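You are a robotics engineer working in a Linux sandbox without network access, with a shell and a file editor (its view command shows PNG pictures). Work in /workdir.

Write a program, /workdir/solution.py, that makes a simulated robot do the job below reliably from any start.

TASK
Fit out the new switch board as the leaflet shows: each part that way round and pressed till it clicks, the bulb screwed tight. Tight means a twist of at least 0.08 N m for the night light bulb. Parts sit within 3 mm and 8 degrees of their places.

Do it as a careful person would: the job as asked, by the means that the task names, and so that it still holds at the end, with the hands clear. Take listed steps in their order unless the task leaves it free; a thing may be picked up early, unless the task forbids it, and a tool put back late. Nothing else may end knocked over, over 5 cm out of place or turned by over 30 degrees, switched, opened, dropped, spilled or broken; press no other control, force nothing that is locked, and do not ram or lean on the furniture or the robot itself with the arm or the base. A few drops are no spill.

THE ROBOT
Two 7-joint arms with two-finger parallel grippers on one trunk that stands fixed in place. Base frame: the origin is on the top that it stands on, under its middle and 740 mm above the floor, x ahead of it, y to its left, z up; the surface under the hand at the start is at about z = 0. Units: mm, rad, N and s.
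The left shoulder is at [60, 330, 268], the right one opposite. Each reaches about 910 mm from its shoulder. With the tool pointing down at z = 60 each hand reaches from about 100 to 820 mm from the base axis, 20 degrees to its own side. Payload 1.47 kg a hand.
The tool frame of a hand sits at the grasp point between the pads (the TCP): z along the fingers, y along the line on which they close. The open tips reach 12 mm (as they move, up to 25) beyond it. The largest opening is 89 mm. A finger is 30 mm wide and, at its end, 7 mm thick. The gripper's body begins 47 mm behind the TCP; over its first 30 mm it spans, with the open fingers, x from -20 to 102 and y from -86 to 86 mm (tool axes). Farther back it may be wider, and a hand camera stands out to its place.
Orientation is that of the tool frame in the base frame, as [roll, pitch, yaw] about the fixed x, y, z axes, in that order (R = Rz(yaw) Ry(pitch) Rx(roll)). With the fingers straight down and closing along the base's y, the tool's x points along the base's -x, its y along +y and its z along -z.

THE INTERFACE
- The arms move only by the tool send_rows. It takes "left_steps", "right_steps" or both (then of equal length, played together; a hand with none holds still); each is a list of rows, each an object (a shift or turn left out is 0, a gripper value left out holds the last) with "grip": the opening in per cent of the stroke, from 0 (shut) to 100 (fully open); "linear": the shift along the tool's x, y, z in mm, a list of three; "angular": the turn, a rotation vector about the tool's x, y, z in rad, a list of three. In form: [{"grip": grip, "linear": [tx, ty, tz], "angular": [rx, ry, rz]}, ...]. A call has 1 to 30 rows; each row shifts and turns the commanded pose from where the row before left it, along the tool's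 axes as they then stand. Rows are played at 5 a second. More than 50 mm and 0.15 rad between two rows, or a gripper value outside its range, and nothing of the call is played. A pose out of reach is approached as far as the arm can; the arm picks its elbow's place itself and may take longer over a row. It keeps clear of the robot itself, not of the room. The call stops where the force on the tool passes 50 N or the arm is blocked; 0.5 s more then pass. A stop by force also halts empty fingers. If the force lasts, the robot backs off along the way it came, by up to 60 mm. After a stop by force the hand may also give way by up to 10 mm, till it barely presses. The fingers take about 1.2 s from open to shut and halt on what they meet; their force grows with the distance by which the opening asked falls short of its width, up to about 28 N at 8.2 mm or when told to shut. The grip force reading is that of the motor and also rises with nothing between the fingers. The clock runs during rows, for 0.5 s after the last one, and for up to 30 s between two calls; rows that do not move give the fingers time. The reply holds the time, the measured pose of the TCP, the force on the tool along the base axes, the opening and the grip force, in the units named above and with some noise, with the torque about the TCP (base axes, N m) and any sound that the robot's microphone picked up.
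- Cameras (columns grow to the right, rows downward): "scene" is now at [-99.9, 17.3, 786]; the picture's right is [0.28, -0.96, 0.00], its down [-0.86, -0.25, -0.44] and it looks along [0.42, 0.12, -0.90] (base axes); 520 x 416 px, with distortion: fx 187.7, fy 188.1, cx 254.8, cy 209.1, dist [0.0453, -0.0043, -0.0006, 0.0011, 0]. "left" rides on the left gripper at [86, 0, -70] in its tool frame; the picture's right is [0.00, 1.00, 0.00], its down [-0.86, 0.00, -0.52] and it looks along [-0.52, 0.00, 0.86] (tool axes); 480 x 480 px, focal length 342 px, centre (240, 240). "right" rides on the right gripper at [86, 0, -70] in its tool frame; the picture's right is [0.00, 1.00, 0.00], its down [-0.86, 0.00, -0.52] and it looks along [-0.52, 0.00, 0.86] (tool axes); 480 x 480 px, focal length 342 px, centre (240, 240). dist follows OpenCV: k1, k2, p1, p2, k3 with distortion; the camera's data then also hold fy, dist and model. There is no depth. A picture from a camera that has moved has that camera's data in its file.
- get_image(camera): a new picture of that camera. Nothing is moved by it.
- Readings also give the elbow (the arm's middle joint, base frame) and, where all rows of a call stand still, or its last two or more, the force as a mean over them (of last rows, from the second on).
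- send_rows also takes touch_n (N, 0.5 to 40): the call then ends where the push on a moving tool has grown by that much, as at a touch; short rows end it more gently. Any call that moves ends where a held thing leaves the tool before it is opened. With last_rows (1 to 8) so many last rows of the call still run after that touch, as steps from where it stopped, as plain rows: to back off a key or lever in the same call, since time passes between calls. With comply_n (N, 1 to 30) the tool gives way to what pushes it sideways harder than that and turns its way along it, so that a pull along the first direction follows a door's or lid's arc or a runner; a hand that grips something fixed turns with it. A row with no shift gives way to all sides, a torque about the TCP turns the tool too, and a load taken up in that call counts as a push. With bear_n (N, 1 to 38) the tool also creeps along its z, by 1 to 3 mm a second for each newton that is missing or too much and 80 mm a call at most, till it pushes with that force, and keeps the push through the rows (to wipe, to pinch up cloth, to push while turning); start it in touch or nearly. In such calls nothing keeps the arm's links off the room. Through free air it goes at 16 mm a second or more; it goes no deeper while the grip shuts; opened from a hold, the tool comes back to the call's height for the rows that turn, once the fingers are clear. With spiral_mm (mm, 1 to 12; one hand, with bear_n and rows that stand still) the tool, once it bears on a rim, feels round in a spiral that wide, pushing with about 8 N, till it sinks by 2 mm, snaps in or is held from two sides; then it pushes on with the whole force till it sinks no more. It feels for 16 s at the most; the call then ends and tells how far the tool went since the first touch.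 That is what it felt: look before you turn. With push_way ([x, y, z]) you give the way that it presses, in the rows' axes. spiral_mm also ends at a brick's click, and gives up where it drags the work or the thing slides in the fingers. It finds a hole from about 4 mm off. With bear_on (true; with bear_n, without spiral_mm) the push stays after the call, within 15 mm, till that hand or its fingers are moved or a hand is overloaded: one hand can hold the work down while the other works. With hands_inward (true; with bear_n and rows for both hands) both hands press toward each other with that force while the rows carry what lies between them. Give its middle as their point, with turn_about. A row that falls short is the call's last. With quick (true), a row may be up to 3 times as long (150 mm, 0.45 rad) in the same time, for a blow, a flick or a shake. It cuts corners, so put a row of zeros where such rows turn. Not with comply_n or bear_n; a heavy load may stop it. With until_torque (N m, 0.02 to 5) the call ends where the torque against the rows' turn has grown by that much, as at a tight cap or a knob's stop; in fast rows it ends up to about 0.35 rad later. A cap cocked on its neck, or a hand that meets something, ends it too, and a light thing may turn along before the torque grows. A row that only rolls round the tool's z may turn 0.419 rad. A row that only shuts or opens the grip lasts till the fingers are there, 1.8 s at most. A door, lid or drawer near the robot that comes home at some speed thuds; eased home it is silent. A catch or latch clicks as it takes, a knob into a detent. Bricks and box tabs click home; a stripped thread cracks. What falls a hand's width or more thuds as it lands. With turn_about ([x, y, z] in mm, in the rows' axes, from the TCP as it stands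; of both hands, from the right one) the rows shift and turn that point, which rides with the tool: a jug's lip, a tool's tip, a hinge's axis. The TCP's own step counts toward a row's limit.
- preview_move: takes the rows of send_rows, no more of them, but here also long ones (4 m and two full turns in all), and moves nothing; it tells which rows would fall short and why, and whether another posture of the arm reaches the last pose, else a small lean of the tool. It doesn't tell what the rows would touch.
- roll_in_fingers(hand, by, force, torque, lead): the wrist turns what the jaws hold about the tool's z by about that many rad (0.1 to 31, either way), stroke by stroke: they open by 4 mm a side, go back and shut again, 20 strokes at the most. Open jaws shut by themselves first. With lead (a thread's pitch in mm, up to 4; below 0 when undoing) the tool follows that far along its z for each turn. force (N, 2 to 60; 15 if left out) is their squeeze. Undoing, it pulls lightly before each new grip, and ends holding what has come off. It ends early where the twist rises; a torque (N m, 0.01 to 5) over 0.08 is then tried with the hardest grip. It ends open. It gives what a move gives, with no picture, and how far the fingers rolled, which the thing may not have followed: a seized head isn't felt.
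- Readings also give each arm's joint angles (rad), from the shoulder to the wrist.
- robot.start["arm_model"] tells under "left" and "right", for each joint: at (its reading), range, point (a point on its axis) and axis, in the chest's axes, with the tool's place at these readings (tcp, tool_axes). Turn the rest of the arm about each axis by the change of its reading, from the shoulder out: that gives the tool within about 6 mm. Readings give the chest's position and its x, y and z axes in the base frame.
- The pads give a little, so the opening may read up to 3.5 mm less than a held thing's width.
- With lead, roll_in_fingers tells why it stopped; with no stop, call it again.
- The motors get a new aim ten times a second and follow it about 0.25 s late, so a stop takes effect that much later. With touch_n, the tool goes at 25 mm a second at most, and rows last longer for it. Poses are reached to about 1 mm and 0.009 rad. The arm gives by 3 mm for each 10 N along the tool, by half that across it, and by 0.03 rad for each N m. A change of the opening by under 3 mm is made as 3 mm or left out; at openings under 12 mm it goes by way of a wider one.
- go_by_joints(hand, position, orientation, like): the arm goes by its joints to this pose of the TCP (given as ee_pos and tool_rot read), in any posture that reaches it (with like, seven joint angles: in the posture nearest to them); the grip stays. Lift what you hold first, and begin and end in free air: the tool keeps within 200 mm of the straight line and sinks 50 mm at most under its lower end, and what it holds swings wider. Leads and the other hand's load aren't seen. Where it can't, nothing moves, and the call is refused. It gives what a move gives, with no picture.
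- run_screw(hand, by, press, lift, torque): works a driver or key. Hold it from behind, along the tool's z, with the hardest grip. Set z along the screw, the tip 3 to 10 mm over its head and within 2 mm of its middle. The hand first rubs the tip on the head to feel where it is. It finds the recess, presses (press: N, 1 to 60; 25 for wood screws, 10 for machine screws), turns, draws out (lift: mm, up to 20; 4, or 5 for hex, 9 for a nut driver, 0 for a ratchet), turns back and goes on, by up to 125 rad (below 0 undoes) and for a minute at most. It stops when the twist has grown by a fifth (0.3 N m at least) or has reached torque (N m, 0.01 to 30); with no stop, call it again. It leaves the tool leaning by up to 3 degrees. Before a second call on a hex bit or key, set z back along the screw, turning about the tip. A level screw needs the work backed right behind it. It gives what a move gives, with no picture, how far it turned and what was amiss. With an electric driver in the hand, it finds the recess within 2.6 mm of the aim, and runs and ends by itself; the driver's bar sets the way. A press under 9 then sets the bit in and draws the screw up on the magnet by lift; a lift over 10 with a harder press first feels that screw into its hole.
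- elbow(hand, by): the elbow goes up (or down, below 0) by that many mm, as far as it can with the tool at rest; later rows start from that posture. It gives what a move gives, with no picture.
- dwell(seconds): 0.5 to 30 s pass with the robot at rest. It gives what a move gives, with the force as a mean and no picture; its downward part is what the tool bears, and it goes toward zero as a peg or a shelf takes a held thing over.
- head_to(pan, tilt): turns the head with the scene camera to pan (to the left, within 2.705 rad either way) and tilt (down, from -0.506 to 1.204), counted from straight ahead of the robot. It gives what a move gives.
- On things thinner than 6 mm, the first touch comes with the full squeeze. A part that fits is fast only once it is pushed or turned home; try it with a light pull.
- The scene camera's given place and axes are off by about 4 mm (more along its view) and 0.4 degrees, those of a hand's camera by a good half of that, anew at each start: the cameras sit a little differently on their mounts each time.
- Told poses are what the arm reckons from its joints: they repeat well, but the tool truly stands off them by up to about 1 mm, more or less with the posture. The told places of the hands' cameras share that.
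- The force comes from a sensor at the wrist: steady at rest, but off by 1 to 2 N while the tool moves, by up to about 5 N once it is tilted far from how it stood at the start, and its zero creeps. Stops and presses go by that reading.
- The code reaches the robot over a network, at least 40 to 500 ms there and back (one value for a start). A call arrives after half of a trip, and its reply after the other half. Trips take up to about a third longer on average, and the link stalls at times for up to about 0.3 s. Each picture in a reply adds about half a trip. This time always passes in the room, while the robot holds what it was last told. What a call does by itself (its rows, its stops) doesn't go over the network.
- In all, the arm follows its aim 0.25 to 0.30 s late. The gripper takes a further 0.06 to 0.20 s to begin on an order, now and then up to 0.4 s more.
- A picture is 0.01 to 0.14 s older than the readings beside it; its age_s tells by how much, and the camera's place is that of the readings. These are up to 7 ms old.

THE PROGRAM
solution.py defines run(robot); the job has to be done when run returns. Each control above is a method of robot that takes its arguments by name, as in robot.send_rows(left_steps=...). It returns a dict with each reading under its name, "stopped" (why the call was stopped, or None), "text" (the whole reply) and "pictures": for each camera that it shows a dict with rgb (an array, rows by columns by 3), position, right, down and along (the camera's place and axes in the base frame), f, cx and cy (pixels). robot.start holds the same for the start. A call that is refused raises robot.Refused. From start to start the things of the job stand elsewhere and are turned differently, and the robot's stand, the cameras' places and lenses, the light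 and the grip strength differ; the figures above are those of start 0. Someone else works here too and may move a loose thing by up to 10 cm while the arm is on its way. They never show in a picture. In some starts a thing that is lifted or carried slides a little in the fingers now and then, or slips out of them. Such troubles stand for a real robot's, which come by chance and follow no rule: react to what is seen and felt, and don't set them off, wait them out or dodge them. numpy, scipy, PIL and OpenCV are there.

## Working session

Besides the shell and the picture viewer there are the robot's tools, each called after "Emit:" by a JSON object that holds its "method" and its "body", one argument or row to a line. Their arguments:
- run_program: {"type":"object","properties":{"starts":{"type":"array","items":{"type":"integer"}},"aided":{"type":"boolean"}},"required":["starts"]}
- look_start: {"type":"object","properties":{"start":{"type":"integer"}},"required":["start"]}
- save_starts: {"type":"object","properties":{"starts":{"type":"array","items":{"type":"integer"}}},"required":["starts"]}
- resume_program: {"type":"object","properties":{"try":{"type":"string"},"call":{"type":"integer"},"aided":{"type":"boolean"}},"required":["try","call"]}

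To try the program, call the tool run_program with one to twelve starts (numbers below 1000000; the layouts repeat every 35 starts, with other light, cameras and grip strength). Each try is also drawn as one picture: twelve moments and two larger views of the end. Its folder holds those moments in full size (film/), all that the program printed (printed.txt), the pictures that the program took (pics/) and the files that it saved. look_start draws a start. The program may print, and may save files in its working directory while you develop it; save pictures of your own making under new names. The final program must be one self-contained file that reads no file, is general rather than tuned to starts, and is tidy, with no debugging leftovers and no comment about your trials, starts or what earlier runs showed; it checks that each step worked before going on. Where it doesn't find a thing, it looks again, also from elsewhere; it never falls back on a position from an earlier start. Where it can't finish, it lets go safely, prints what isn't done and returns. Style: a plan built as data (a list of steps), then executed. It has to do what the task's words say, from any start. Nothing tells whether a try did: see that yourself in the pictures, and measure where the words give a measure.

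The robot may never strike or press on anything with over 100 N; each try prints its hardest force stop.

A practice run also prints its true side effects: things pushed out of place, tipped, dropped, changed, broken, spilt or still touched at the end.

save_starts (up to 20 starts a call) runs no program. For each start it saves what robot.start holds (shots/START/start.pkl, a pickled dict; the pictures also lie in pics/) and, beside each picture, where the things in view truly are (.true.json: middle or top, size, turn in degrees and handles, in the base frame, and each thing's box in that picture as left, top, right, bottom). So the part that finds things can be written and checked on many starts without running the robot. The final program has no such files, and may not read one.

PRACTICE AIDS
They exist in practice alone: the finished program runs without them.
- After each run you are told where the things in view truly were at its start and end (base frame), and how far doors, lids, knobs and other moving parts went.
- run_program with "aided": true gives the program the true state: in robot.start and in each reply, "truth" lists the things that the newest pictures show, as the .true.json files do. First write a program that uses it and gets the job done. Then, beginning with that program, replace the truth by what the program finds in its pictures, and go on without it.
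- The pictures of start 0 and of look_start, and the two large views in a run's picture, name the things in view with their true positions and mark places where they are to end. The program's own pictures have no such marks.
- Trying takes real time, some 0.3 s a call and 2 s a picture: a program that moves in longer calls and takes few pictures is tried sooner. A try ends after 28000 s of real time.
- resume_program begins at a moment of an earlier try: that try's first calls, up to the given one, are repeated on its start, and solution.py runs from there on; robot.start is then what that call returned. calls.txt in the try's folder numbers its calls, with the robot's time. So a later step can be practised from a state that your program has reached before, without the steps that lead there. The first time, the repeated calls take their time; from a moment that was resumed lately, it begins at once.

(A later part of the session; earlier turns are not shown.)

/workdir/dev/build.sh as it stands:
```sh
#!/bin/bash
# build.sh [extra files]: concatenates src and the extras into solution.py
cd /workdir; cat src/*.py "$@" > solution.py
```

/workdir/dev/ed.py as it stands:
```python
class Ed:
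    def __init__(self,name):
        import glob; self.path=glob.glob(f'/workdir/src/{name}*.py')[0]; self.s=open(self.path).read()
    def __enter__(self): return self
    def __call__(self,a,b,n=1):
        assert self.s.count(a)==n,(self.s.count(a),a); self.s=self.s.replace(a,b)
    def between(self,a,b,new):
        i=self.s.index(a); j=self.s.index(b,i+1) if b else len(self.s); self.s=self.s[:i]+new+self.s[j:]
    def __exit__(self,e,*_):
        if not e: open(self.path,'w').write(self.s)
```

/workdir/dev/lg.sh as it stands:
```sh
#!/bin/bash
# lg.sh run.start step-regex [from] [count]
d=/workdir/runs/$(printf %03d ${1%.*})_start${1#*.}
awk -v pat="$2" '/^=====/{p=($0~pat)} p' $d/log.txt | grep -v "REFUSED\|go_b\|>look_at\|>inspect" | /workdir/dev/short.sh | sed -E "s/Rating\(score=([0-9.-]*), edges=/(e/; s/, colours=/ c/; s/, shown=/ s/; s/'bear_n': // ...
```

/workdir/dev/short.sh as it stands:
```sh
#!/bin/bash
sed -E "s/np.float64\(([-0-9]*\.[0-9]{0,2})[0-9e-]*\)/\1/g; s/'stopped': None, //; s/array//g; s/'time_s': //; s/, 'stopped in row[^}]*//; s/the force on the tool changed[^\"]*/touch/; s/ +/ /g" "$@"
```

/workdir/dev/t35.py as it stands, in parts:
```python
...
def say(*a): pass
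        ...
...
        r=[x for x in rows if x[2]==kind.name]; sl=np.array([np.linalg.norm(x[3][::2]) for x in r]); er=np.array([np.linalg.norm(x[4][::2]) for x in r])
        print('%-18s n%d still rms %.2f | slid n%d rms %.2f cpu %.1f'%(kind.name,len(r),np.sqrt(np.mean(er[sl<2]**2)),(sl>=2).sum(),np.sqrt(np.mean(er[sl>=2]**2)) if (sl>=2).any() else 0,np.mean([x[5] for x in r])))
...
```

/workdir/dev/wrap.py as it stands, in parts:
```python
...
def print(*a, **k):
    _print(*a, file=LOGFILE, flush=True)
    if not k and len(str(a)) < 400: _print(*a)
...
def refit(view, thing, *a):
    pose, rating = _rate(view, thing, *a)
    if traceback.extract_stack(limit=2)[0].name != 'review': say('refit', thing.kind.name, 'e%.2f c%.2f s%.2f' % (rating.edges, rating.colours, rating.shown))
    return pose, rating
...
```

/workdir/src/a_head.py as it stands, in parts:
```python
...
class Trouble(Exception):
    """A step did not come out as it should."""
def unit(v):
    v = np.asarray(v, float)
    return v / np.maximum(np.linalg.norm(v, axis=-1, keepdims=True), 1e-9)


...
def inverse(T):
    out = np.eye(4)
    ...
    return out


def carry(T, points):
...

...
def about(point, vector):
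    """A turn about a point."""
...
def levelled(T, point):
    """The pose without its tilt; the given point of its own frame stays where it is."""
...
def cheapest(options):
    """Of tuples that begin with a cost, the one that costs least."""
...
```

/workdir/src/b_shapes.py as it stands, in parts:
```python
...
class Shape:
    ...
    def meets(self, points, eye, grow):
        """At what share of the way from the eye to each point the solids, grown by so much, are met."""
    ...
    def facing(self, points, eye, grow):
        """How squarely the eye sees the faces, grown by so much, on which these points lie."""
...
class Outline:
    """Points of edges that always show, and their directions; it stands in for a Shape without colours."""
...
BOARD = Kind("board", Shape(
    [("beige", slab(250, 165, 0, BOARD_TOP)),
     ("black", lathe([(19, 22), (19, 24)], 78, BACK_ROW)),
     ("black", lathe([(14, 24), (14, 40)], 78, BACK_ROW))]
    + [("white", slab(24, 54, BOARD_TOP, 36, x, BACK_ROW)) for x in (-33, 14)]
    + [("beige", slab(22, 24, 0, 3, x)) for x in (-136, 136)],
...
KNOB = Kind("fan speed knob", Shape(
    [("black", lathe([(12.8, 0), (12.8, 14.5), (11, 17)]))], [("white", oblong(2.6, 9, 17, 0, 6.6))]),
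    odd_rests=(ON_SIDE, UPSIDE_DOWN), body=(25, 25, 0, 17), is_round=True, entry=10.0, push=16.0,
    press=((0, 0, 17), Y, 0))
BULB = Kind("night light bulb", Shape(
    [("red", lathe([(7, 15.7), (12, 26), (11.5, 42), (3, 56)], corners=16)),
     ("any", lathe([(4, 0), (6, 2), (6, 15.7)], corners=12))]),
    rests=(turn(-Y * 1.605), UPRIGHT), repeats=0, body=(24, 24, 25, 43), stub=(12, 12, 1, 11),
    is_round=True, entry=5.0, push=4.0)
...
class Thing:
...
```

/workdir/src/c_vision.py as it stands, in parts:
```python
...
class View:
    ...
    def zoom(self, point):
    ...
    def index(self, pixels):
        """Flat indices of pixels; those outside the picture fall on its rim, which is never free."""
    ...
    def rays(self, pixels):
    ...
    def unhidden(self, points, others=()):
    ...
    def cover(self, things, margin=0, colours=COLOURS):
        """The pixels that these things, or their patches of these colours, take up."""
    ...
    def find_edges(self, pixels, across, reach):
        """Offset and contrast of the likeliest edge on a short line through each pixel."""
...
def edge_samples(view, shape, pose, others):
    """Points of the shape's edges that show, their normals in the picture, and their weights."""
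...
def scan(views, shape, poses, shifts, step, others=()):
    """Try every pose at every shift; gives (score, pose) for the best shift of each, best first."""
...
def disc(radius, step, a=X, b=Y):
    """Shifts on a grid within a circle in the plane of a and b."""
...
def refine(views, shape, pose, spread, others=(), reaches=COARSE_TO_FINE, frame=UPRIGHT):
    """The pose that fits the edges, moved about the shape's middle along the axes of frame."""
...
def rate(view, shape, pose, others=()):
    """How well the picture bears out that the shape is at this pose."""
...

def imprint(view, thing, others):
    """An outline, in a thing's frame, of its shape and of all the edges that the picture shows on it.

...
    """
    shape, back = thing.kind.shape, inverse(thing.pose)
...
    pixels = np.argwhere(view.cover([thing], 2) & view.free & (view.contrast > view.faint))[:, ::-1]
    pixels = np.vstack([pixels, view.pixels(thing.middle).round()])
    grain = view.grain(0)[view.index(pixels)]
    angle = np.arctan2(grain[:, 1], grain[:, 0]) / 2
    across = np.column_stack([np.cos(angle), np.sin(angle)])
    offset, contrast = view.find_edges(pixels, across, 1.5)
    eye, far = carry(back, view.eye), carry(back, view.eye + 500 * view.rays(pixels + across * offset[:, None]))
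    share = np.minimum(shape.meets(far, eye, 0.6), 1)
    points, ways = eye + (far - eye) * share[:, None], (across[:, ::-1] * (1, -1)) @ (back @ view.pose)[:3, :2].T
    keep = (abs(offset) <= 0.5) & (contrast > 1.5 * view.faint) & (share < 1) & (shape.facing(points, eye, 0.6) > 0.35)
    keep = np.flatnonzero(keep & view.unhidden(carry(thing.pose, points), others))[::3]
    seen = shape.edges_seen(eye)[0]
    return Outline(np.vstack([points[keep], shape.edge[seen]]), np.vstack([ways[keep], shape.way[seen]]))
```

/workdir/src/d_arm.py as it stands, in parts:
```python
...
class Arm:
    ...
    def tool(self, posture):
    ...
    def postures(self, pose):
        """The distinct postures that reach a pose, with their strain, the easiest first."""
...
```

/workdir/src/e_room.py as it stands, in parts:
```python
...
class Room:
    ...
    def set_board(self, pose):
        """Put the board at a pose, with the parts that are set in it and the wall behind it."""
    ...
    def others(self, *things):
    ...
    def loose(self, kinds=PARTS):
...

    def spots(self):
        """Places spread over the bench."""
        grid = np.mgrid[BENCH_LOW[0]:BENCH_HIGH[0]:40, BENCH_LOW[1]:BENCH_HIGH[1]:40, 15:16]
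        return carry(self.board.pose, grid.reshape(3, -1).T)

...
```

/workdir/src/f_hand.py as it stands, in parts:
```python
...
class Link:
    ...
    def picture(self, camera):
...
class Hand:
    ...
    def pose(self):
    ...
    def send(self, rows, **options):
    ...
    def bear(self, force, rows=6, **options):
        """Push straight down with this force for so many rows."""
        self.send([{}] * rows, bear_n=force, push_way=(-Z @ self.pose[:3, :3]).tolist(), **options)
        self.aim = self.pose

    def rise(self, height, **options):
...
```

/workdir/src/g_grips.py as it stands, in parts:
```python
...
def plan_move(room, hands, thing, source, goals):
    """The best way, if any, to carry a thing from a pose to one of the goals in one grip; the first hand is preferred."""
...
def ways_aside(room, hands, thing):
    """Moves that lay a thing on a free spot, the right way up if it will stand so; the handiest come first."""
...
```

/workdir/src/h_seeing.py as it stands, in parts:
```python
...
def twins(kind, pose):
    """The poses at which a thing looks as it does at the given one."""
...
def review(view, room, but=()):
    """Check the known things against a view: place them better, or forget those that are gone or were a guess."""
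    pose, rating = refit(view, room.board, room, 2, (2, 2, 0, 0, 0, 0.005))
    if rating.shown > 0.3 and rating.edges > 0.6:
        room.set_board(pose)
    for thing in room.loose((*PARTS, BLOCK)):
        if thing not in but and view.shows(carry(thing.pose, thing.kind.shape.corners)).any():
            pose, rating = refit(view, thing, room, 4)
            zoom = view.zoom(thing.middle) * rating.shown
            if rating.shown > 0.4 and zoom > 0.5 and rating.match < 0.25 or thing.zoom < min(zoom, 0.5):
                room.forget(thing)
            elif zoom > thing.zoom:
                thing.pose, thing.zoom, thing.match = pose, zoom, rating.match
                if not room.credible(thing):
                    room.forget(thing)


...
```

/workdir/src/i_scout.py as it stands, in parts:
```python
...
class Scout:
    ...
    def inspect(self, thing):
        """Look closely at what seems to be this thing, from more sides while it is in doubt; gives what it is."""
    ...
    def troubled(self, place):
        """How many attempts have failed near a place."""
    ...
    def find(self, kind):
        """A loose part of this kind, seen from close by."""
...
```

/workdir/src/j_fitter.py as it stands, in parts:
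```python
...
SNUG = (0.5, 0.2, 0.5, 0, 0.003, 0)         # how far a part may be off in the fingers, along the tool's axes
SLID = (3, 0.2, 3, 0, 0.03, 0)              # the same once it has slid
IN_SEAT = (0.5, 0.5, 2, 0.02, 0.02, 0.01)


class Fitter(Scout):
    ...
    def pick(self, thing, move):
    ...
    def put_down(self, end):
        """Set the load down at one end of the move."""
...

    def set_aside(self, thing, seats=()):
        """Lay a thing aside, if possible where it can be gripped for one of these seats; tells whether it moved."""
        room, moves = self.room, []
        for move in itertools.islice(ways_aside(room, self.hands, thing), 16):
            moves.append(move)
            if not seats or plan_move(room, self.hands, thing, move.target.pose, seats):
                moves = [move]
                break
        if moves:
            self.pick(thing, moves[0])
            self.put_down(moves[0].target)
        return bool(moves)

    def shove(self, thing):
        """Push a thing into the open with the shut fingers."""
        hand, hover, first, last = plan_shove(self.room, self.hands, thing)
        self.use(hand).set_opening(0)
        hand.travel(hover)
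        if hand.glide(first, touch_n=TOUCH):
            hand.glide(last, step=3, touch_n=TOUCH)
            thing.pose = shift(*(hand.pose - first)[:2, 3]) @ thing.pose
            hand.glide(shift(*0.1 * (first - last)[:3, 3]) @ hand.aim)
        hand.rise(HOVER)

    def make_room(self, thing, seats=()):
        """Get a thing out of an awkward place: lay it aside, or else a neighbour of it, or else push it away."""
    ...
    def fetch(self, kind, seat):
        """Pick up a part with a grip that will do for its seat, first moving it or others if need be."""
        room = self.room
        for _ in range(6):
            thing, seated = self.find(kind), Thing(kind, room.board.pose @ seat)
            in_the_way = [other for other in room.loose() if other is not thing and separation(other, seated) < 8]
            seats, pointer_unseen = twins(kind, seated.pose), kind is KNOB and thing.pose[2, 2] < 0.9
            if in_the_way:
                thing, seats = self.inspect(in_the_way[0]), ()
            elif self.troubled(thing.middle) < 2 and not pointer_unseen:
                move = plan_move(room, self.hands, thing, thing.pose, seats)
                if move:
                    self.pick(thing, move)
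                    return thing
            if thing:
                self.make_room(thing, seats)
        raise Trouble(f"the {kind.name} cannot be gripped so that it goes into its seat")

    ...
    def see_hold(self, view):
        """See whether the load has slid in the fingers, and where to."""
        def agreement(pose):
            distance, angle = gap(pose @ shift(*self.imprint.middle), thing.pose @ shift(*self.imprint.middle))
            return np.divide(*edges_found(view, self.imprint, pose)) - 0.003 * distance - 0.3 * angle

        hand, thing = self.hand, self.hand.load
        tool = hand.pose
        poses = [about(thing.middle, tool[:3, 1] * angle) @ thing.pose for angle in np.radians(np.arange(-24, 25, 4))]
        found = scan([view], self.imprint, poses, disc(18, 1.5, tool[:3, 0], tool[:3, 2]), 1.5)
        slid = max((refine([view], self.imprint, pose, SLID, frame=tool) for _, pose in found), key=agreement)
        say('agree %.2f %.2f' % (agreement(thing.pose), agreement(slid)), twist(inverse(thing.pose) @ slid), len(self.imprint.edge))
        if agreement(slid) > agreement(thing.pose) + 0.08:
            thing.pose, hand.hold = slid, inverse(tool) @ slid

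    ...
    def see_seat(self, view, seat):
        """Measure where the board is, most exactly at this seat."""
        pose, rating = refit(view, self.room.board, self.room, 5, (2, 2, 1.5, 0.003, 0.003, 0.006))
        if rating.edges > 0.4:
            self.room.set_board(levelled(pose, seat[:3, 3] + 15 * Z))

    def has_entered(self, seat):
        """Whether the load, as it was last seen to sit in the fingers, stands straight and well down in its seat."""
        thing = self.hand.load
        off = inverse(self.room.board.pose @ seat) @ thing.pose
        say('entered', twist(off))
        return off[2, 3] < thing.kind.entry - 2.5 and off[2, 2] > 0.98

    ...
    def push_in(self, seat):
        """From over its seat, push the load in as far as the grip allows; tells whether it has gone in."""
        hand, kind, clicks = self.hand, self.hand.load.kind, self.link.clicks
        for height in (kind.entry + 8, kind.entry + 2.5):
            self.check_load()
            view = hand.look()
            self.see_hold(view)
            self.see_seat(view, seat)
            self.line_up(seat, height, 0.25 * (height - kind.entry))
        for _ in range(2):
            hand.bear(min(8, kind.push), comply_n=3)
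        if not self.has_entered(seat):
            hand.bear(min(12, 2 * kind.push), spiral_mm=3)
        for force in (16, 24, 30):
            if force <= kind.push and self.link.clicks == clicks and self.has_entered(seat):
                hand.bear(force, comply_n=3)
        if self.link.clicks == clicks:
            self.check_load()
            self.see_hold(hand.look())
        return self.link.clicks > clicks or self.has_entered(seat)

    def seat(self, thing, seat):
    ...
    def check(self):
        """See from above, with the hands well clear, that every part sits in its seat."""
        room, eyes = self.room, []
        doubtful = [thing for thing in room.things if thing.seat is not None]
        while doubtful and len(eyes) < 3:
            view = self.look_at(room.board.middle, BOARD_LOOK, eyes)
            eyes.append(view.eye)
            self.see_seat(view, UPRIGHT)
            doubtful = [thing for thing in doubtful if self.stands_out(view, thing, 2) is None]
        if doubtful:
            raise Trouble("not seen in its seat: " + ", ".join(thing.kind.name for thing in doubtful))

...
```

```bash
cd /workdir/dev && cat > e_tmp.py <<'E'
from ed import Ed
with Ed('c_') as e:
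    e('''    Faces that are seen at a grazing angle mirror the room and are left out.
    """
    shape, back = thing.kind.shape, inverse(thing.pose)
''','''    Glass, and faces that are seen at a grazing angle, mirror the room and are left out.
    """
    shape, back = thing.kind.shape, inverse(thing.pose)
    if thing.kind is BULB:
        return shape
''')
with Ed('d_') as e:
    e("np.maximum(abs(postures[:, 2]) - 1.6, 0))","np.maximum(abs(postures[:, 2]) - 1.6, 0) + 2.5 * (postures[:, 5] < 0))")
    e("near a limit or a singularity, or with the elbow low.","near a limit or a singularity, with the elbow low or the wrist bent back.")
E
python3 e_tmp.py; sed -i "s/        if not held(L\[i\]): continue/        if not held(L[i]) or sys.argv[1] not in L[i]['things'][L[i]['hands'][L[i]['camera']]['load']][0]: continue/; s/^        r=\[x for x in rows if x\[2\]==kind.name\];/        if sys.argv[1] not in kind.name: continue\n&/; s/>2.3: print/>1.8: print/" t35.py;  OMP_NUM_THREADS=1 OPENBLAS_NUM_THREADS=1 timeout 570 python3 t35.py bulb
```

```text
night light bulb   n72 still rms 1.00 | slid n18 rms 2.59 cpu 0.1
16.100:99 night light bulb slid [-5.6  0.1  4.2] err [ 1.3 -0.1 -1.3]
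16.33:84 night light bulb slid [-3.3 -0.   1.7] err [ 2.8  0.1 -1.6]
16.33:85 night light bulb slid [-3.5  0.2  2. ] err [ 3.  -0.2 -2. ]
17.10:77 night light bulb slid [-1.2 -0.8  0.4] err [ 1.9  0.9 -1.5]
17.10:78 night light bulb slid [-0.6  0.1  0.6] err [ 1.4  0.  -1.7]
17.10:79 night light bulb slid [-0.3 -0.1  0.5] err [ 1.1  0.2 -1.6]
17.31:72 night light bulb slid [-1.8  0.7  0.2] err [ 1.8 -0.7 -0.2]
18.11:64 night light bulb slid [-3.4 -0.6  2.1] err [ 1.9  0.6 -1.4]
18.11:65 night light bulb slid [-3.5  0.   2.6] err [ 2.  -0.  -1.9]
18.11:66 night light bulb slid [-3.2 -0.7  2.6] err [ 1.7  0.7 -1.8]
18.12:78 night light bulb slid [2.8 0.6 2.9] err [-3.1 -0.6  1.9]
18.12:79 night light bulb slid [ 2.6 -0.3  3.4] err [-4.1  0.2  2.2]
18.12:80 night light bulb slid [2.1 0.1 3.2] err [-3.7 -0.1  2.4]
18.12:81 night light bulb slid [5.  0.5 4.3] err [ 2.  -0.5 -1.1]
18.12:82 night light bulb slid [5.  0.  4.6] err [ 2.  -0.  -1.3]
```

```bash
cd /workdir/dev && sed -n 176,192p ../src/c_vision.py && cp ../src/c_vision.py /tmp/c.bak && cp ../src/j_fitter.py /tmp/j.bak && cat > e_tmp.py <<'E'
from ed import Ed
with Ed('c_') as e:
    e.between('def imprint(',None,'''def markings(view, thing, others):
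    """The points on a thing's faces at which the picture has an edge, and the edges' normals in the picture.

    Faces that are seen at a grazing angle mirror the room and are left out.
    """
    shape, back = thing.kind.shape, inverse(thing.pose)
    pixels = np.argwhere(view.cover([thing], 2) & view.free & (view.contrast > view.faint))[:, ::-1]
    pixels = np.vstack([pixels, view.pixels(thing.middle).round()])
    grain = view.grain(0)[view.index(pixels)]
    angle = np.arctan2(grain[:, 1], grain[:, 0]) / 2
    across = np.column_stack([np.cos(angle), np.sin(angle)])
    offset, contrast = view.find_edges(pixels, across, 1.5)
    eye, far = carry(back, view.eye), carry(back, view.eye + 500 * view.rays(pixels + across * offset[:, None]))
    share = np.minimum(shape.meets(far, eye, 0.6), 1)
    points = eye + (far - eye) * share[:, None]
    keep = (abs(offset) <= 0.5) & (contrast > 1.5 * view.faint) & (share < 1) & (shape.facing(points, eye, 0.6) > 0.35)
    points = carry(thing.pose, points)
    keep = np.flatnonzero(keep & view.unhidden(points, others))[::3]
    return points[keep], across[keep]


def imprint(view, thing, others):
    """An outline, in a thing's frame, of its edges just as the picture shows them, and of its markings."""
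    back, plane = inverse(thing.pose), view.pose[:3, :2].T
    points, across, _ = edge_samples(view, thing.kind.shape, thing.pose, ())
    offset, contrast = view.find_edges(view.pixels(points), across, 2.0)
    points += across @ plane * (offset * (contrast > 1.5 * view.faint) / view.zoom(thing.middle))[:, None]
    if thing.kind is not BULB:
        points, across = map(np.vstack, zip((points, across), markings(view, thing, others)))
    return Outline(carry(back, points), (across[:, ::-1] * (1, -1)) @ plane @ back[:3, :3].T)


''')
with Ed('j_') as e:
    e('''        found = scan([view], self.imprint, poses, disc(18, 1.5, tool[:3, 0], tool[:3, 2]), 1.5)
''','''        sought = BULB.shape if thing.kind is BULB else self.imprint
        found = scan([view], sought, poses, disc(18, 1.5, tool[:3, 0], tool[:3, 2]), 1.5)
''')
E
python3 e_tmp.py;  OMP_NUM_THREADS=1 OPENBLAS_NUM_THREADS=1 timeout 570 python3 t35.py " " | grep -v "^16.28"
```

```text
TELLING = np.array([3.0 if name in ("red", "blue", "brass") else 1.0 for name in COLOURS])
SIDE_OF = np.array([COLOURS.index(name + " side") if name + " side" in COLOURS else k
                    for k, name in enumerate(COLOURS)])


def edge_samples(view, shape, pose, others):
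    """Points of the shape's edges that show, their normals in the picture, and their weights."""
    seen, weight = shape.edges_seen(carry(inverse(pose), view.eye))
    points = carry(pose, shape.edge[seen])
    step = view.pixels(points + shape.way[seen] @ pose[:3, :3].T) - view.pixels(points)
    weight = weight * np.minimum(np.linalg.norm(step, axis=1) / view.zoom(carry(pose, shape.middle)), 1)
    keep = view.unhidden(points, others)
    return points[keep], unit(step[keep, ::-1] * [1, -1]), weight[keep]


def face_samples(view, shape, pose, others):
circuit breaker    n54 still rms 0.69 | slid n3 rms 0.79 cpu 0.4
fuse carrier       n115 still rms 0.89 | slid n4 rms 0.63 cpu 0.3
switch module      n103 still rms 0.68 | slid n3 rms 0.74 cpu 0.3
socket module      n51 still rms 0.62 | slid n7 rms 0.69 cpu 0.3
fan speed module   n50 still rms 0.70 | slid n1 rms 0.94 cpu 0.4
face frame         n55 still rms 0.79 | slid n11 rms 16.26 cpu 1.0
fan speed knob     n62 still rms 0.89 | slid n0 rms 0.00 cpu 0.2
night light bulb   n72 still rms 2.39 | slid n18 rms 3.22 cpu 0.1
16.33:84 night light bulb slid [-3.3 -0.   1.7] err [-3.2 -0.   8. ]
17.28:72 night light bulb slid [-1.2 -0.1  0. ] err [-13.5   0.1   9.4]
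17.31:72 night light bulb slid [-1.8  0.7  0.2] err [ 1.8 -0.7 -0.2]
18.12:78 night light bulb slid [2.8 0.6 2.9] err [-3.9 -0.6  3.5]
18.12:79 night light bulb slid [ 2.6 -0.3  3.4] err [ 1.8  0.4 -2.2]
18.12:80 night light bulb slid [2.1 0.1 3.2] err [ 2.2  0.  -2. ]
18.12:81 night light bulb slid [5.  0.5 4.3] err [-2.3 -0.5  5.1]
18.12:82 night light bulb slid [5.  0.  4.6] err [-2.3 -0.   4.9]
18.2:58 fan speed knob slid [ 1.5 -0.5  1.3] err [-1.5  0.5 -1.3]
```

```bash
cd /workdir/dev && cat > e_tmp.py <<'E'
from ed import Ed
with Ed('j_') as e:
    e.between('''        poses = [about(thing.middle, tool[:3, 1] * angle)''','''        say('agree''','''        if thing.kind is BULB:
            starts, spread = [across_sight(view, BULB.shape, thing.pose, tool, 12)], (2, 0.2, 2, 0, 0.003, 0)
        else:
            poses = [about(thing.middle, tool[:3, 1] * angle) @ thing.pose for angle in np.radians(range(-24, 25, 4))]
            found = scan([view], self.imprint, poses, disc(18, 1.5, tool[:3, 0], tool[:3, 2]), 1.5)
            starts, spread = [pose for _, pose in found], SLID
        slid = max((refine([view], self.imprint, pose, spread, frame=tool) for pose in starts), key=agreement)
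''')
    e.between('''        across = np.outer(np.arange(-2.5''','''        say('took''','''        thing.pose = refine([view], shape, across_sight(view, shape, pose, tool, 2.5, others), SNUG, others, frame=tool)
''')
    e('''def separation(a, b):''','''def across_sight(view, shape, pose, tool, reach, others=()):
    """The best pose for a gripped shape that may have slid so far across the line of sight."""
    way = unit(np.cross(tool[:3, 1], carry(pose, shape.middle) - view.eye))
    return scan([view], shape, [pose], np.outer(np.arange(-reach, reach + 0.1, 0.5), way), 0.5, others)[0][1]


def separation(a, b):''')
E
python3 e_tmp.py;  OMP_NUM_THREADS=1 OPENBLAS_NUM_THREADS=1 timeout 570 python3 t35.py "bulb" | grep -v "^16.28"; grep -h -A1 "spiral_mm" ../runs/01[678]*/log.txt | grep stopped | cut -c1-60,150-420 | sort | uniq | head -20
```

```text
night light bulb   n72 still rms 0.89 | slid n18 rms 1.98 cpu 0.0
16.100:99 night light bulb slid [-5.6  0.1  4.2] err [ 3.2 -0.1 -4.7]
16.100:100 night light bulb slid [-5.5 -0.8  3.3] err [ 3.1  0.8 -3.8]
17.31:72 night light bulb slid [-1.8  0.7  0.2] err [ 1.8 -0.7 -0.2]
18.12:81 night light bulb slid [5.  0.5 4.3] err [-0.3 -0.4  2. ]
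18.12:82 night light bulb slid [5.  0.  4.6] err [-0.3  0.1  1.8]
18.7:93 night light bulb slid [-0.3 -0.1  0.8] err [ 1.2  0.2 -1.4]
 #120 t223 l send 6 {'bear_n': 12, 'spiral_mm': 3} [388.  26s again, or is held from 
 #134 t242 r send 6 {'bear_n': 12, 'spiral_mm': 3} [ 424.2 -bears again, or is held fro 
 #143 t258 r send 6 {'bear_n': 12, 'spiral_mm': 3} [ 423.7 -bears again, or is held fro 
 #234 t470 l send 6 {'bear_n': 12, 'spiral_mm': 3} [337.9 22s again, or is held from 
 #266 t477 l send 6 {'bear_n': 12, 'spiral_mm': 3} [288.6 16s again, or is held from 
 #266 t576 l send 6 {'bear_n': 12, 'spiral_mm': 3} [290.3 17s again, or is held from 
 #306 t520 l send 6 {'bear_n': 12, 'spiral_mm': 3} [251.3 20k and bears again, or is held from 
 #320 t690 l send 6 {'bear_n': 12, 'spiral_mm': 3} [234.2 24s again, or is held from 
 #325 t598 r send 6 {'bear_n': 12, 'spiral_mm': 3} [ 274.  -bears again, or is held fro 
 #356 t608 l send 6 {'bear_n': 8.0, 'spiral_mm': 3} [364.1 1rs again, or is held from 
 #394 t897 r send 6 {'bear_n': 12, 'spiral_mm': 3} [ 328.6 -bears again, or is held fro 
 #83 t186 l send 6 {'bear_n': 12, 'spiral_mm': 3} [435.3 203 again, or is held from 
 {'stopped': 'stopped in row 6 (left hand): it sank and beart tool went since the first touch': [-0.2, -0.6, -6.5], 'stopped in row 6 (left hand)': 'it sank and bears again, or is held from two sides; the commanded pose is now the measured one'}
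 {'stopped': 'stopped in row 6 (left hand): it sank and beart tool went since the first touch': [-0.3, -0.1, 0.3], 'stopped in row 6 (left hand)': 'it sank and bears again, or is held from two sides; the commanded pose is now the measured one'}
 {'stopped': 'stopped in row 6 (left hand): it sank and beart tool went since the first touch': [-0.6, 0.0, -9.4], 'heard': 'snap', 'stopped in row 6 (left hand)': 'it sank and bears again, or is held from two sides; the commanded pose is now the measured one'}
 {'stopped': 'stopped in row 6 (left hand): it sank and beart tool went since the first touch': [-2.7, -0.6, -7.7], 'stopped in row 6 (left hand)': 'it sank and bears again, or is held from two sides; the commanded pose is now the measured one'}
 {'stopped': 'stopped in row 6 (left hand): it sank and beart tool went since the first touch': [-5.5, -2.4, -6.2], 'stopped in row 6 (left hand)': 'it sank and bears again, or is held from two sides; the commanded pose is now the measured one'}
 {'stopped': 'stopped in row 6 (left hand): it sank and beart tool went since the first touch': [0.1, -0.3, -7.7], 'stopped in row 6 (left hand)': 'it sank and bears again, or is held from two sides; the commanded pose is now the measured one'}
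 {'stopped': 'stopped in row 6 (left hand): it sank and beart tool went since the first touch': [1.0, -0.8, -7.8], 'stopped in row 6 (left hand)': 'it sank and bears again, or is held from two sides; the commanded pose is now the measured one'}
 {'stopped': 'stopped in row 6 (left hand): it sank and beart tool went since the first touch': [1.0, -4.0, -17.5], 'stopped in row 6 (left hand)': 'it sank and bears again, or is held from two sides; the commanded pose is now the measured one'}
```

```bash
cd /workdir && F='pic[0-9]* \|<inspect\|>pick\|<see_hold .0. 0. 0.'; dev/lg.sh 18.17 "frame" 25 60 | grep -v "$F" | cut -c1-140 | sed -n '5,34p'; dev/lg.sh 18.6 "left fuse" 36 40 | grep -v "$F" | cut -c1-140; dev/lg.sh 18.11 "fan speed module" 0 50 | grep -v "$F" | cut -c1-140
```

```text
 refit face frame e0.69 c0.28 s0.84
 <confirm face_frame@[ 503.4 -401.8 7.9] up[0.0, 0.0, 1.0] yaw-63 m0.83 z1.3
 #307 t565 r 1 {'grip': 79} [ 503.3 -401.4 90.1] F [-0.5 -0.3 0.3] w 69.6 
 #308 t566 r 1 [ 503.6 -401.2 80.6] F [-0.5 -0.2 0.3] w 69.6 
 #309 t568 r 2 {'touch_n': 6.0} [ 503.4 -401.5 28.3] F [-0.3 -0.4 0.1] w 69.6 
 #310 t570 r 1 {'grip': 0} [ 503.5 -401.7 28.2] F [-0.8 -0.2 0.4] w 56.0 
 took [ 0.3 -0.2 -0.4] [ 0. -0.2 -0.1]deg (e0.63 c0.18 s0.71)
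 #312 t572 r 1 {'touch_n': 15} [ 503.2 -401.5 43.1] F [-0.4 -0.6 -0.5] w 56.0 
 #313 t573 r 2 [ 503. -401.6 90.6] F [-0.4 -0.5 -0.3] w 56.0 
 agree 0.65 0.66 [ 0. 0. -0.] [-0. -0. 0.]deg 2038
 refit board e0.81 c0.03 s0.12
 <see_seat [ 3.2 -0.5 -0.3] [0. 0. 0.1]deg
 #320 t585 r 2 {'touch_n': 6.0} [ 273.1 -222.1 76.3] F [-0.6 -0.3 -0.2] w 56.0 
 agree 0.67 0.67 [ 0. 0. -0.] [-0. 0. 0.]deg 2038
 refit board e0.43 c-0.00 s0.13
 <see_seat [ 5.1 0.7 -0.6] [0. 0. 0.1]deg
 #322 t588 r 1 {'touch_n': 6.0} [ 277.3 -225.2 70.1] F [-0.5 -0.3 -0.2] w 56.0 
 #323 t589 r 6 {8} [ 277.7 -224.8 68.1] F [-1.7 -1.1 7.2] w 56.0 
 #324 t591 r 6 {8} [ 277.6 -225.1 67.9] F [0.1 1.3 6.3] w 56.0 
 entered [-0.2 0.5 18.3] [-0.1 0.5 -0.1]deg
 #325 t598 r 6 {12, 'spiral_mm': 3} [ 274. -222.5 48.9] F [ 0.1 -1.8 0.4] w 56.0 STOP stopped in row 6 (right hand): it sank and bears again
 {'stopped': 'stopped in row 6 (right hand): it sank and bears again, or is held from two sides; the commanded pose is now the measured one'
 entered [-6.5 -0.3 -0.6] [-0.2 4.4 -0.1]deg
 #326 t600 r 6 {16} [ 274.4 -222.4 48.1] F [-2.2 -1.4 16.5] w 56.0 
 entered [-6.4 -0. -1.4] [-0.4 4.5 -0.1]deg
 #327 t602 r 6 {24} [ 274.4 -222.6 47.7] F [-2.7 -2. 23. ] w 56.0 
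 entered [-6.5 -0.1 -1.8] [-0.2 5. -0.1]deg
 #328 t604 r 6 {30} [ 274.4 -223.2 47.2] F [-2.5 -0.3 28.7] w 56.0 
 agree 0.32 0.53 [0.7 0.1 2.5] [ 0. -5.8 -0. ]deg 2038
 <see_hold [0.7 0.1 2.5] [ 0. -5.8 -0. ]deg
 refit fuse carrier e0.74 c0.85 s1.00
 <confirm fuse_carrier@[548.7 596.3 9.4] up[1.0, 0.0, 0.0] yaw90 m0.87 z1.9
 #68 t157 l 1 {'grip': 70} [524.5 596.4 91.5] F [-0.4 -0.1 -0.8] w 61.9 
 #69 t158 l 1 [524.6 596.1 81.4] F [-0.8 -0.1 -0.8] w 61.9 
 #70 t160 l 2 {'touch_n': 6.0} [525.3 596.4 29.2] F [-0.6 -0.1 -0.4] w 61.9 
 #71 t162 l 1 {'grip': 0} [525. 596.4 28.9] F [-0.4 -0.3 -0.2] w 47.9 
 took [ 0.3 -0. -0.6] [-0.2 -0.1 -0. ]deg (e0.79 c0.51 s1.0)
 #73 t164 l 1 {'touch_n': 15} [524.7 596.7 44.5] F [-0.4 -0.4 -0.8] w 47.9 
 #74 t166 l 2 [524.5 596.3 91.6] F [-0.8 -0.3 -1. ] w 47.9 
 agree 0.56 0.56 [-0.1 0. -0.1] [0. 0.1 0. ]deg 451
 refit board e0.85 c0.92 s0.69
 <see_seat [-0.6 -1. -0.7] [0. 0. 0.]deg
 #78 t174 l 2 {'touch_n': 6.0} [436.2 202.9 84.4] F [-0.4 -0.6 -0.9] w 47.9 
 agree 0.61 0.62 [-0. -0.1 -0.1] [ 0. -0.1 0. ]deg 451
 refit board e0.87 c0.88 s0.39
 <see_seat [1.4 0.3 0.3] [0. 0. 0.1]deg
 #80 t176 l 1 {'touch_n': 6.0} [437. 203.9 79.3] F [-0.3 -0.4 -0.8] w 47.9 
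 #81 t178 l 6 {8} [438.2 204.3 77.2] F [-0.7 -0.4 6.6] w 47.9 
 #82 t180 l 6 {8} [438.3 204.4 77.2] F [-1.7 -0.1 7.1] w 47.9 
 entered [ 1.1 -0.2 12.5] [ 0.1 0.5 -0.1]deg
 #83 t186 l 6 {12, 'spiral_mm': 3} [435.3 203.8 69.2] F [-0.5 -0.7 0.3] w 47.9 STOP stopped in row 6 (left hand): it sank and bears again, o
 {'stopped': 'stopped in row 6 (left hand): it sank and bears again, or is held from two sides; the commanded pose is now the measured one',
 entered [-1.2 0.6 4.4] [-1.7 0.1 -0.3]deg
 #84 t188 l 6 {16} [436.7 203.8 65.5] F [-3.7 0.2 16.3] w 47.9 HEARD snap 
 #85 t190 l 1 {'grip': 70} [436.8 203.8 65.4] F [-0.3 -0.6 -0.4] w 61.9 
 #86 t192 l 3 [434.2 202.6 120.5] F [-0.7 -0.8 -0.7] w 61.9 
===== fit the fan speed module
 #209 t358 l 1 {'grip': 100} [103.8 -93.1 112.3] F [ 1.3 -0.8 0. ] w 88.4 
 <review 
 - circuit_breaker@[ 44.5 -43.2 17. ] up[1.0, 0.0, 0.0] yaw63 m0.66 z0.5
 identify 393 fan_speed_module@[ 78.8 -68.2 20.5] up[0.0, 0.0, 1.0] yaw-27 m0.82 z1.9 316 fan_speed_module@[ 78.8 -68.1 20.5] up[0.0, 0.0, 1
 <plan_move Move left cost11.7 w40 open54/54 lean15/15 
 refit fan speed module e0.88 c0.63 s1.00
 <confirm fan_speed_module@[ 79.1 -68.3 20.2] up[0.0, 0.0, 1.0] yaw-26 m0.82 z1.9
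 #216 t370 l 1 {'grip': 61} [ 71.7 -82.6 106.8] F [ 0.7 -0.2 -0.5] w 54.4 
 #217 t371 l 1 [ 71.6 -82.8 96.7] F [ 0.3 -0.4 -0.4] w 54.4 
 #218 t374 l 2 {'touch_n': 6.0} [ 71.9 -82.8 44.9] F [ 0.5 -0.2 -0.6] w 54.4 
 #219 t376 l 1 {'grip': 0} [ 71.8 -82.6 44.7] F [ 0.3 -0.3 -0.1] w 40.0 
 took [ 0.5 -0.2 0. ] [0.1 0.1 0.1]deg (e0.80 c0.50 s1.0)
 #221 t377 l 1 {'touch_n': 15} [ 72.1 -82.3 60.1] F [ 0.6 -0.4 -0.9] w 40.0 
 #222 t378 l 2 [ 72. -82.4 107.3] F [ 0.2 -0.1 -0.5] w 40.0 
 agree 0.71 0.71 [-0.1 -0. -0.1] [ 0. 0. -0.]deg 695
 refit board e0.79 c0.90 s0.44
 <see_seat [-0.3 -0.2 -0.3] [0. 0. 0.4]deg
 #228 t391 l 2 {'touch_n': 6.0} [240.1 193.3 74.4] F [ 0.5 -0.9 -1.2] w 40.0 
 agree 0.52 0.68 [ 1.6 -0. -1.5] [-0. -3.5 0. ]deg 695
 <see_hold [ 1.6 -0. -1.5] [-0. -3.5 0. ]deg
 refit board e0.74 c0.78 s0.42
 <see_seat [-0. 0.8 0.8] [ 0. 0. -0.1]deg
 #230 t393 l 1 {'touch_n': 6.0} [240. 192. 69.6] F [ 0.3 -0.4 -0.8] w 40.0 
 #231 t394 l 6 {8} [239.2 191.2 63.2] F [-1.5 0.3 7.3] w 40.0 
 #232 t396 l 6 {8} [239.2 191.2 63.1] F [-1.7 0.3 7.3] w 40.0 
 entered [ 0.9 -0.5 7.8] [-0.1 0.4 0.2]deg
 entered [ 0.9 -0.5 7.8] [-0.1 0.4 0.2]deg
 #233 t398 l 6 {16} [239.2 191.2 60.3] F [-1.8 -0.6 13.7] w 40.0 
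 entered [ 0.8 -0.5 5.1] [-0.1 0.6 0.3]deg
 #234 t400 l 6 {24} [238.5 190.5 58.2] F [-2.4 0.3 23.3] w 40.0 
 entered [ 1.6 -0.5 3. ] [-0.1 0.8 0.3]deg
 #235 t402 l 6 {30} [238.6 190.6 55.5] F [-1.3 1.8 29.2] w 40.0 
 agree 0.49 0.44 [-10.9 -0.1 1.6] [0. 5.5 0. ]deg 695
 entered [ 1.5 -0.5 0.3] [-0.1 0.7 0.1]deg
 #237 t405 l 1 {'grip': 61} [238.5 190.7 55.5] F [-0.2 -0.2 -0.6] w 54.0 
 #238 t406 l 3 [238.6 192.5 106.7] F [-0.2 0.1 -0.3] w 54.0 
 >press fan_speed_module@[252.2 203.7 30.4] up[0.0, 0.0, 1.0] yaw-45 m0.82 z1.9
 #241 t413 l 1 {'grip': 100} [252.4 204.2 126.4] F [ 0. -0.3 -0.2] w 88.7 
```

```bash
cd /workdir/dev && grep -B1 -A9 "#319 \|#321 " ../runs/018_start17/log.txt | grep pic; grep "#77 \|#79 " ../runs/018_start6/log.txt; python3 rp.py 18.17:68,69,70 18.6:20 -o; cat > t36.py <<'E'
import re,glob,numpy as np
rows=[]
for d in sorted(glob.glob('/workdir/runs/01[789]*/log.txt')):
    step=''; last=None
    for l in open(d):
        if l.startswith('====='): step=l[6:].strip()
        m=re.search(r'refit board e(\S+) c(\S+) s(\S+)',l)
        if m: last=list(map(float,m.groups()))
        m=re.search(r'<see_seat +\[(.*?)\]',l)
        if m:
            v=np.array(m.group(1).split(),float); rows.append((d.split('/')[-2],step,last,v))
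n=np.array([np.hypot(*r[3][:2]) for r in rows]); print(len(n),np.percentile(n,[50,90,99])); print(np.percentile([r[2] for r in rows],[1,5,10,50],axis=0))
for r in rows:
    if np.hypot(*r[3][:2])>2.2 or r[2][0]<0.6: print(*r)
E
python3 t36.py
```

```text
 #319 pic68 right cpu0
 #321 pic69 right cpu0
 #77 pic23 left cpu0
 #79 pic24 left cpu0
411 [0.5        1.23693169 4.06727688]
[[0.601 0.03  0.12 ]
 [0.68  0.42  0.14 ]
 [0.73  0.55  0.16 ]
 [0.84  0.82  0.32 ]]
017_start17 fit the circuit breaker [0.89, 0.77, 0.18] [-2.8 -3.1 -0.3]
017_start17 fit the fan speed knob [0.56, 0.32, 0.25] [ 0.1  0.5 -0.7]
017_start28 fit the fan speed knob [0.59, 0.59, 0.32] [-0.6  2.9  0.3]
017_start28 fit the fan speed knob [0.74, 0.51, 0.23] [ 0.1 -2.7  0.3]
017_start5 fit the circuit breaker [0.87, 0.65, 0.21] [ 1.1  2.  -0.4]
018_start12 fit the right switch module [0.86, 0.92, 0.24] [ 0.7  4.1 -0.1]
018_start14 fit the face frame [0.83, 0.97, 0.25] [ 2.3  1.3 -0.7]
018_start17 fit the circuit breaker [0.85, 0.65, 0.21] [-3.6 -3.7 -0.7]
018_start17 fit the face frame [0.81, 0.03, 0.12] [ 3.2 -0.5 -0.3]
018_start17 fit the face frame [0.43, -0.0, 0.13] [ 5.1  0.7 -0.6]
018_start17 fit the face frame [0.69, 0.08, 0.26] [-5.1 -0.1  0. ]
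018_start17 screw in the night light bulb [0.74, 0.76, 0.26] [-2.2 -0.4  0.4]
018_start2 fit the fan speed knob [0.83, 0.87, 0.5] [ 0.2  2.3 -0.2]
018_start26 fit the face frame [0.26, 0.19, 0.12] [-0.  0.  0.]
```

View /workdir/v/a.png

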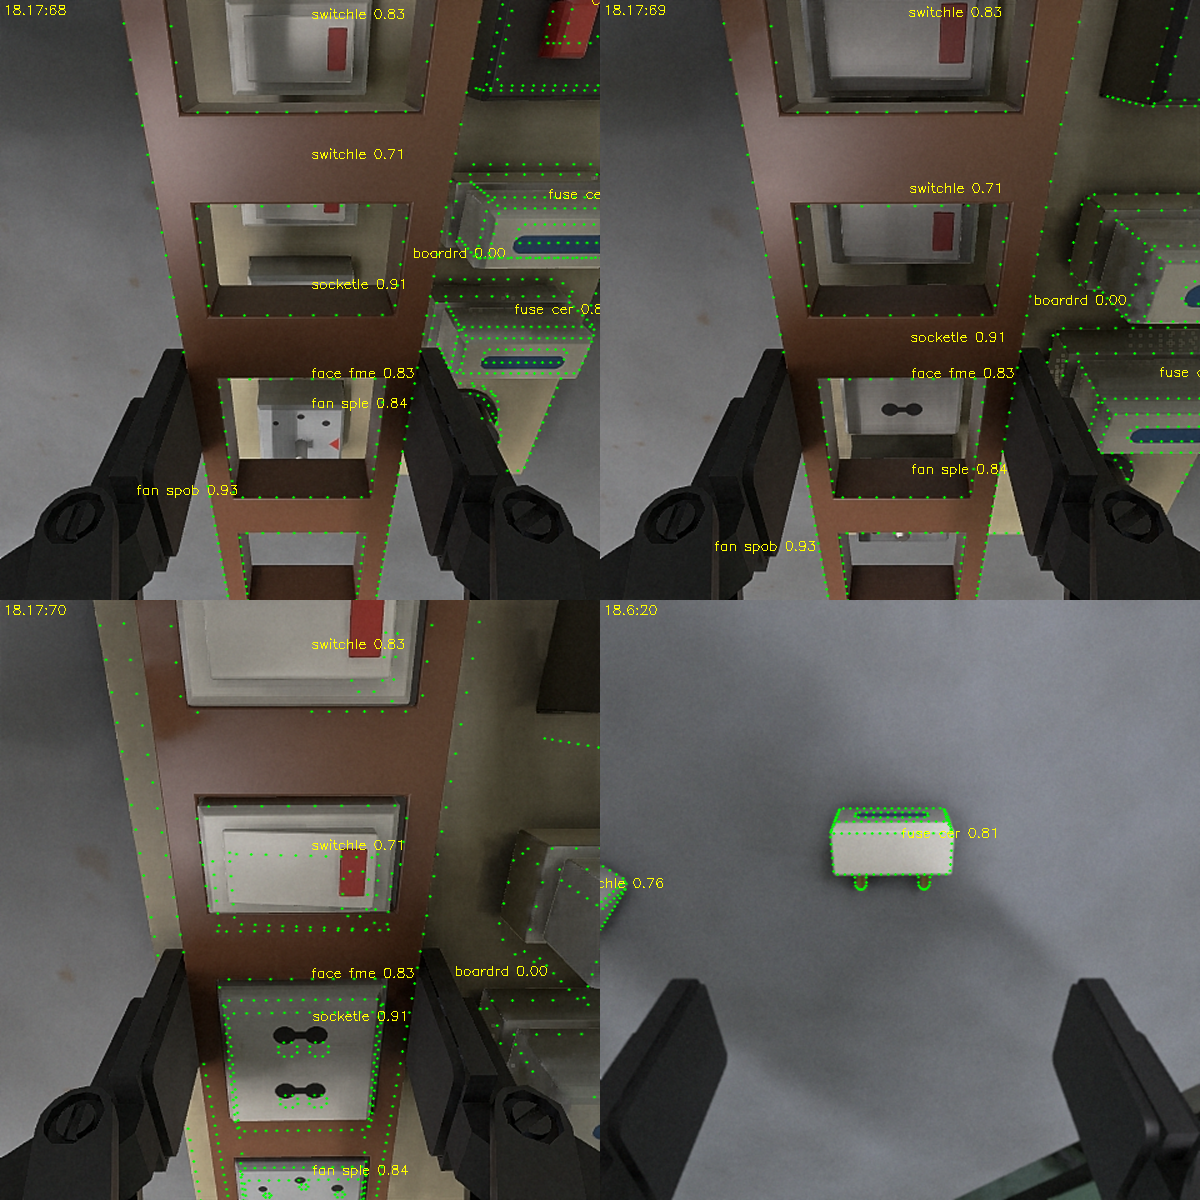

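```bash
cd /workdir/dev && cat > e_tmp.py <<'E'
from ed import Ed
with Ed('h_') as e:
    e('''    pose, rating = refit(view, room.board, room, 2, (2, 2, 0, 0, 0, 0.005))
    if rating.shown > 0.3 and rating.edges > 0.6:
        room.set_board(pose)
''','''    if not room.seated():
        pose, rating = refit(view, room.board, room, 2, (2, 2, 0, 0, 0, 0.005))
        if rating.shown > 0.3 and rating.edges > 0.6:
            room.set_board(pose)
''')
with Ed('e_') as e:
    e('''    def spots(self):''','''    def seated(self):
        return [thing for thing in self.things if thing.seat is not None]

    def spots(self):''')
with Ed('g_') as e:
    e('''PLAYS = ''','''EASY = 15.0                     # a move that costs more is made only for want of a better one
PLAYS = ''')
with Ed('j_') as e:
    e("doubtful = [thing for thing in room.things if thing.seat is not None]","doubtful = room.seated()")
    e.between('''        pose, rating = refit(view, self.room.board''','''    def has_entered''','''        room, board = self.room, self.room.board
        near = refine([view], BOARD.shape, board.pose, STEADY, room.others(board))
        far, rating = refit(view, board, room, 5, STEADY)
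        _, pose = cheapest([(-0.55, board.pose), (-rate(view, BOARD.shape, near, room.others(board)).edges, near),
                            (0.05 - rating.edges, far)])
        room.set_board(levelled(pose, seat[:3, 3] + 15 * Z))

''')
    e("IN_SEAT = (0.5, 0.5, 2, 0.02, 0.02, 0.01)\n","IN_SEAT = (0.5, 0.5, 2, 0.02, 0.02, 0.01)   # how far it may be off in its seat\nSTEADY = (2, 2, 1.5, 0.003, 0.003, 0.006)   # how far the board may be off\n")
    e.between('''    def set_aside(''','''    def shove(''','''    def set_aside(self, thing, seats=(), limit=math.inf):
        """Lay a thing aside, if possible where it can be gripped for one of these seats; tells whether it moved."""
        best = (limit, None)
        for move in itertools.islice(ways_aside(self.room, self.hands, thing), 16):
            onward = plan_move(self.room, self.hands, thing, move.target.pose, seats) if seats else move
            best = cheapest([best, (max(move.cost, onward.cost if onward else 100), move)])
            if best[0] < EASY:
                break
        move = best[1]
        if move:
            self.pick(thing, move)
            self.put_down(move.target)
        return bool(move)

''')
    e.between('''        for _ in range(6):
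            thing, seated''','''        raise Trouble(f"the {kind.name} cannot be gripped''','''        for moved in range(6):
            thing, seated = self.find(kind), Thing(kind, room.board.pose @ seat)
            in_the_way = [other for other in room.loose() if other is not thing and separation(other, seated) < 8]
            if in_the_way:
                other = self.inspect(in_the_way[0])
                if other:
                    self.make_room(other)
                continue
            seats, move = twins(kind, seated.pose), None
            if self.troubled(thing.middle) < 2 and (kind is not KNOB or thing.pose[2, 2] > 0.9):
                move = plan_move(room, self.hands, thing, thing.pose, seats)
            if move is None:
                self.make_room(thing, seats)
            elif move.cost < EASY or moved or not self.set_aside(thing, seats, move.cost):
                self.pick(thing, move)
                return thing
''')
    e('''            hand.bear(min(12, 2 * kind.push), spiral_mm=3)
''','''            if "it sank" in hand.bear(min(12, 2 * kind.push), spiral_mm=3) and kind is BULB:
                return True
''')
with Ed('f_') as e:
    e('''        """Push straight down with this force for so many rows."""
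        self.send([{}] * rows, bear_n=force, push_way=(-Z @ self.pose[:3, :3]).tolist(), **options)
        self.aim = self.pose
''','''        """Push straight down with this force for so many rows; gives the robot's report."""
        reply = self.send([{}] * rows, bear_n=force, push_way=(-Z @ self.pose[:3, :3]).tolist(), **options)
        self.aim = self.pose
        return reply["text"]
''')
E
python3 e_tmp.py; grep -n -A3 "^def cheapest" ../src/a_head.py; cd ..; dev/build.sh dev/wrap.py; python3 -c "import solution"; rm -f log.txt
```

```text
92:def cheapest(options):
93-    """Of tuples that begin with a cost, the one that costs least."""
94-    return min(options, key=lambda option: option[0])
95-
```

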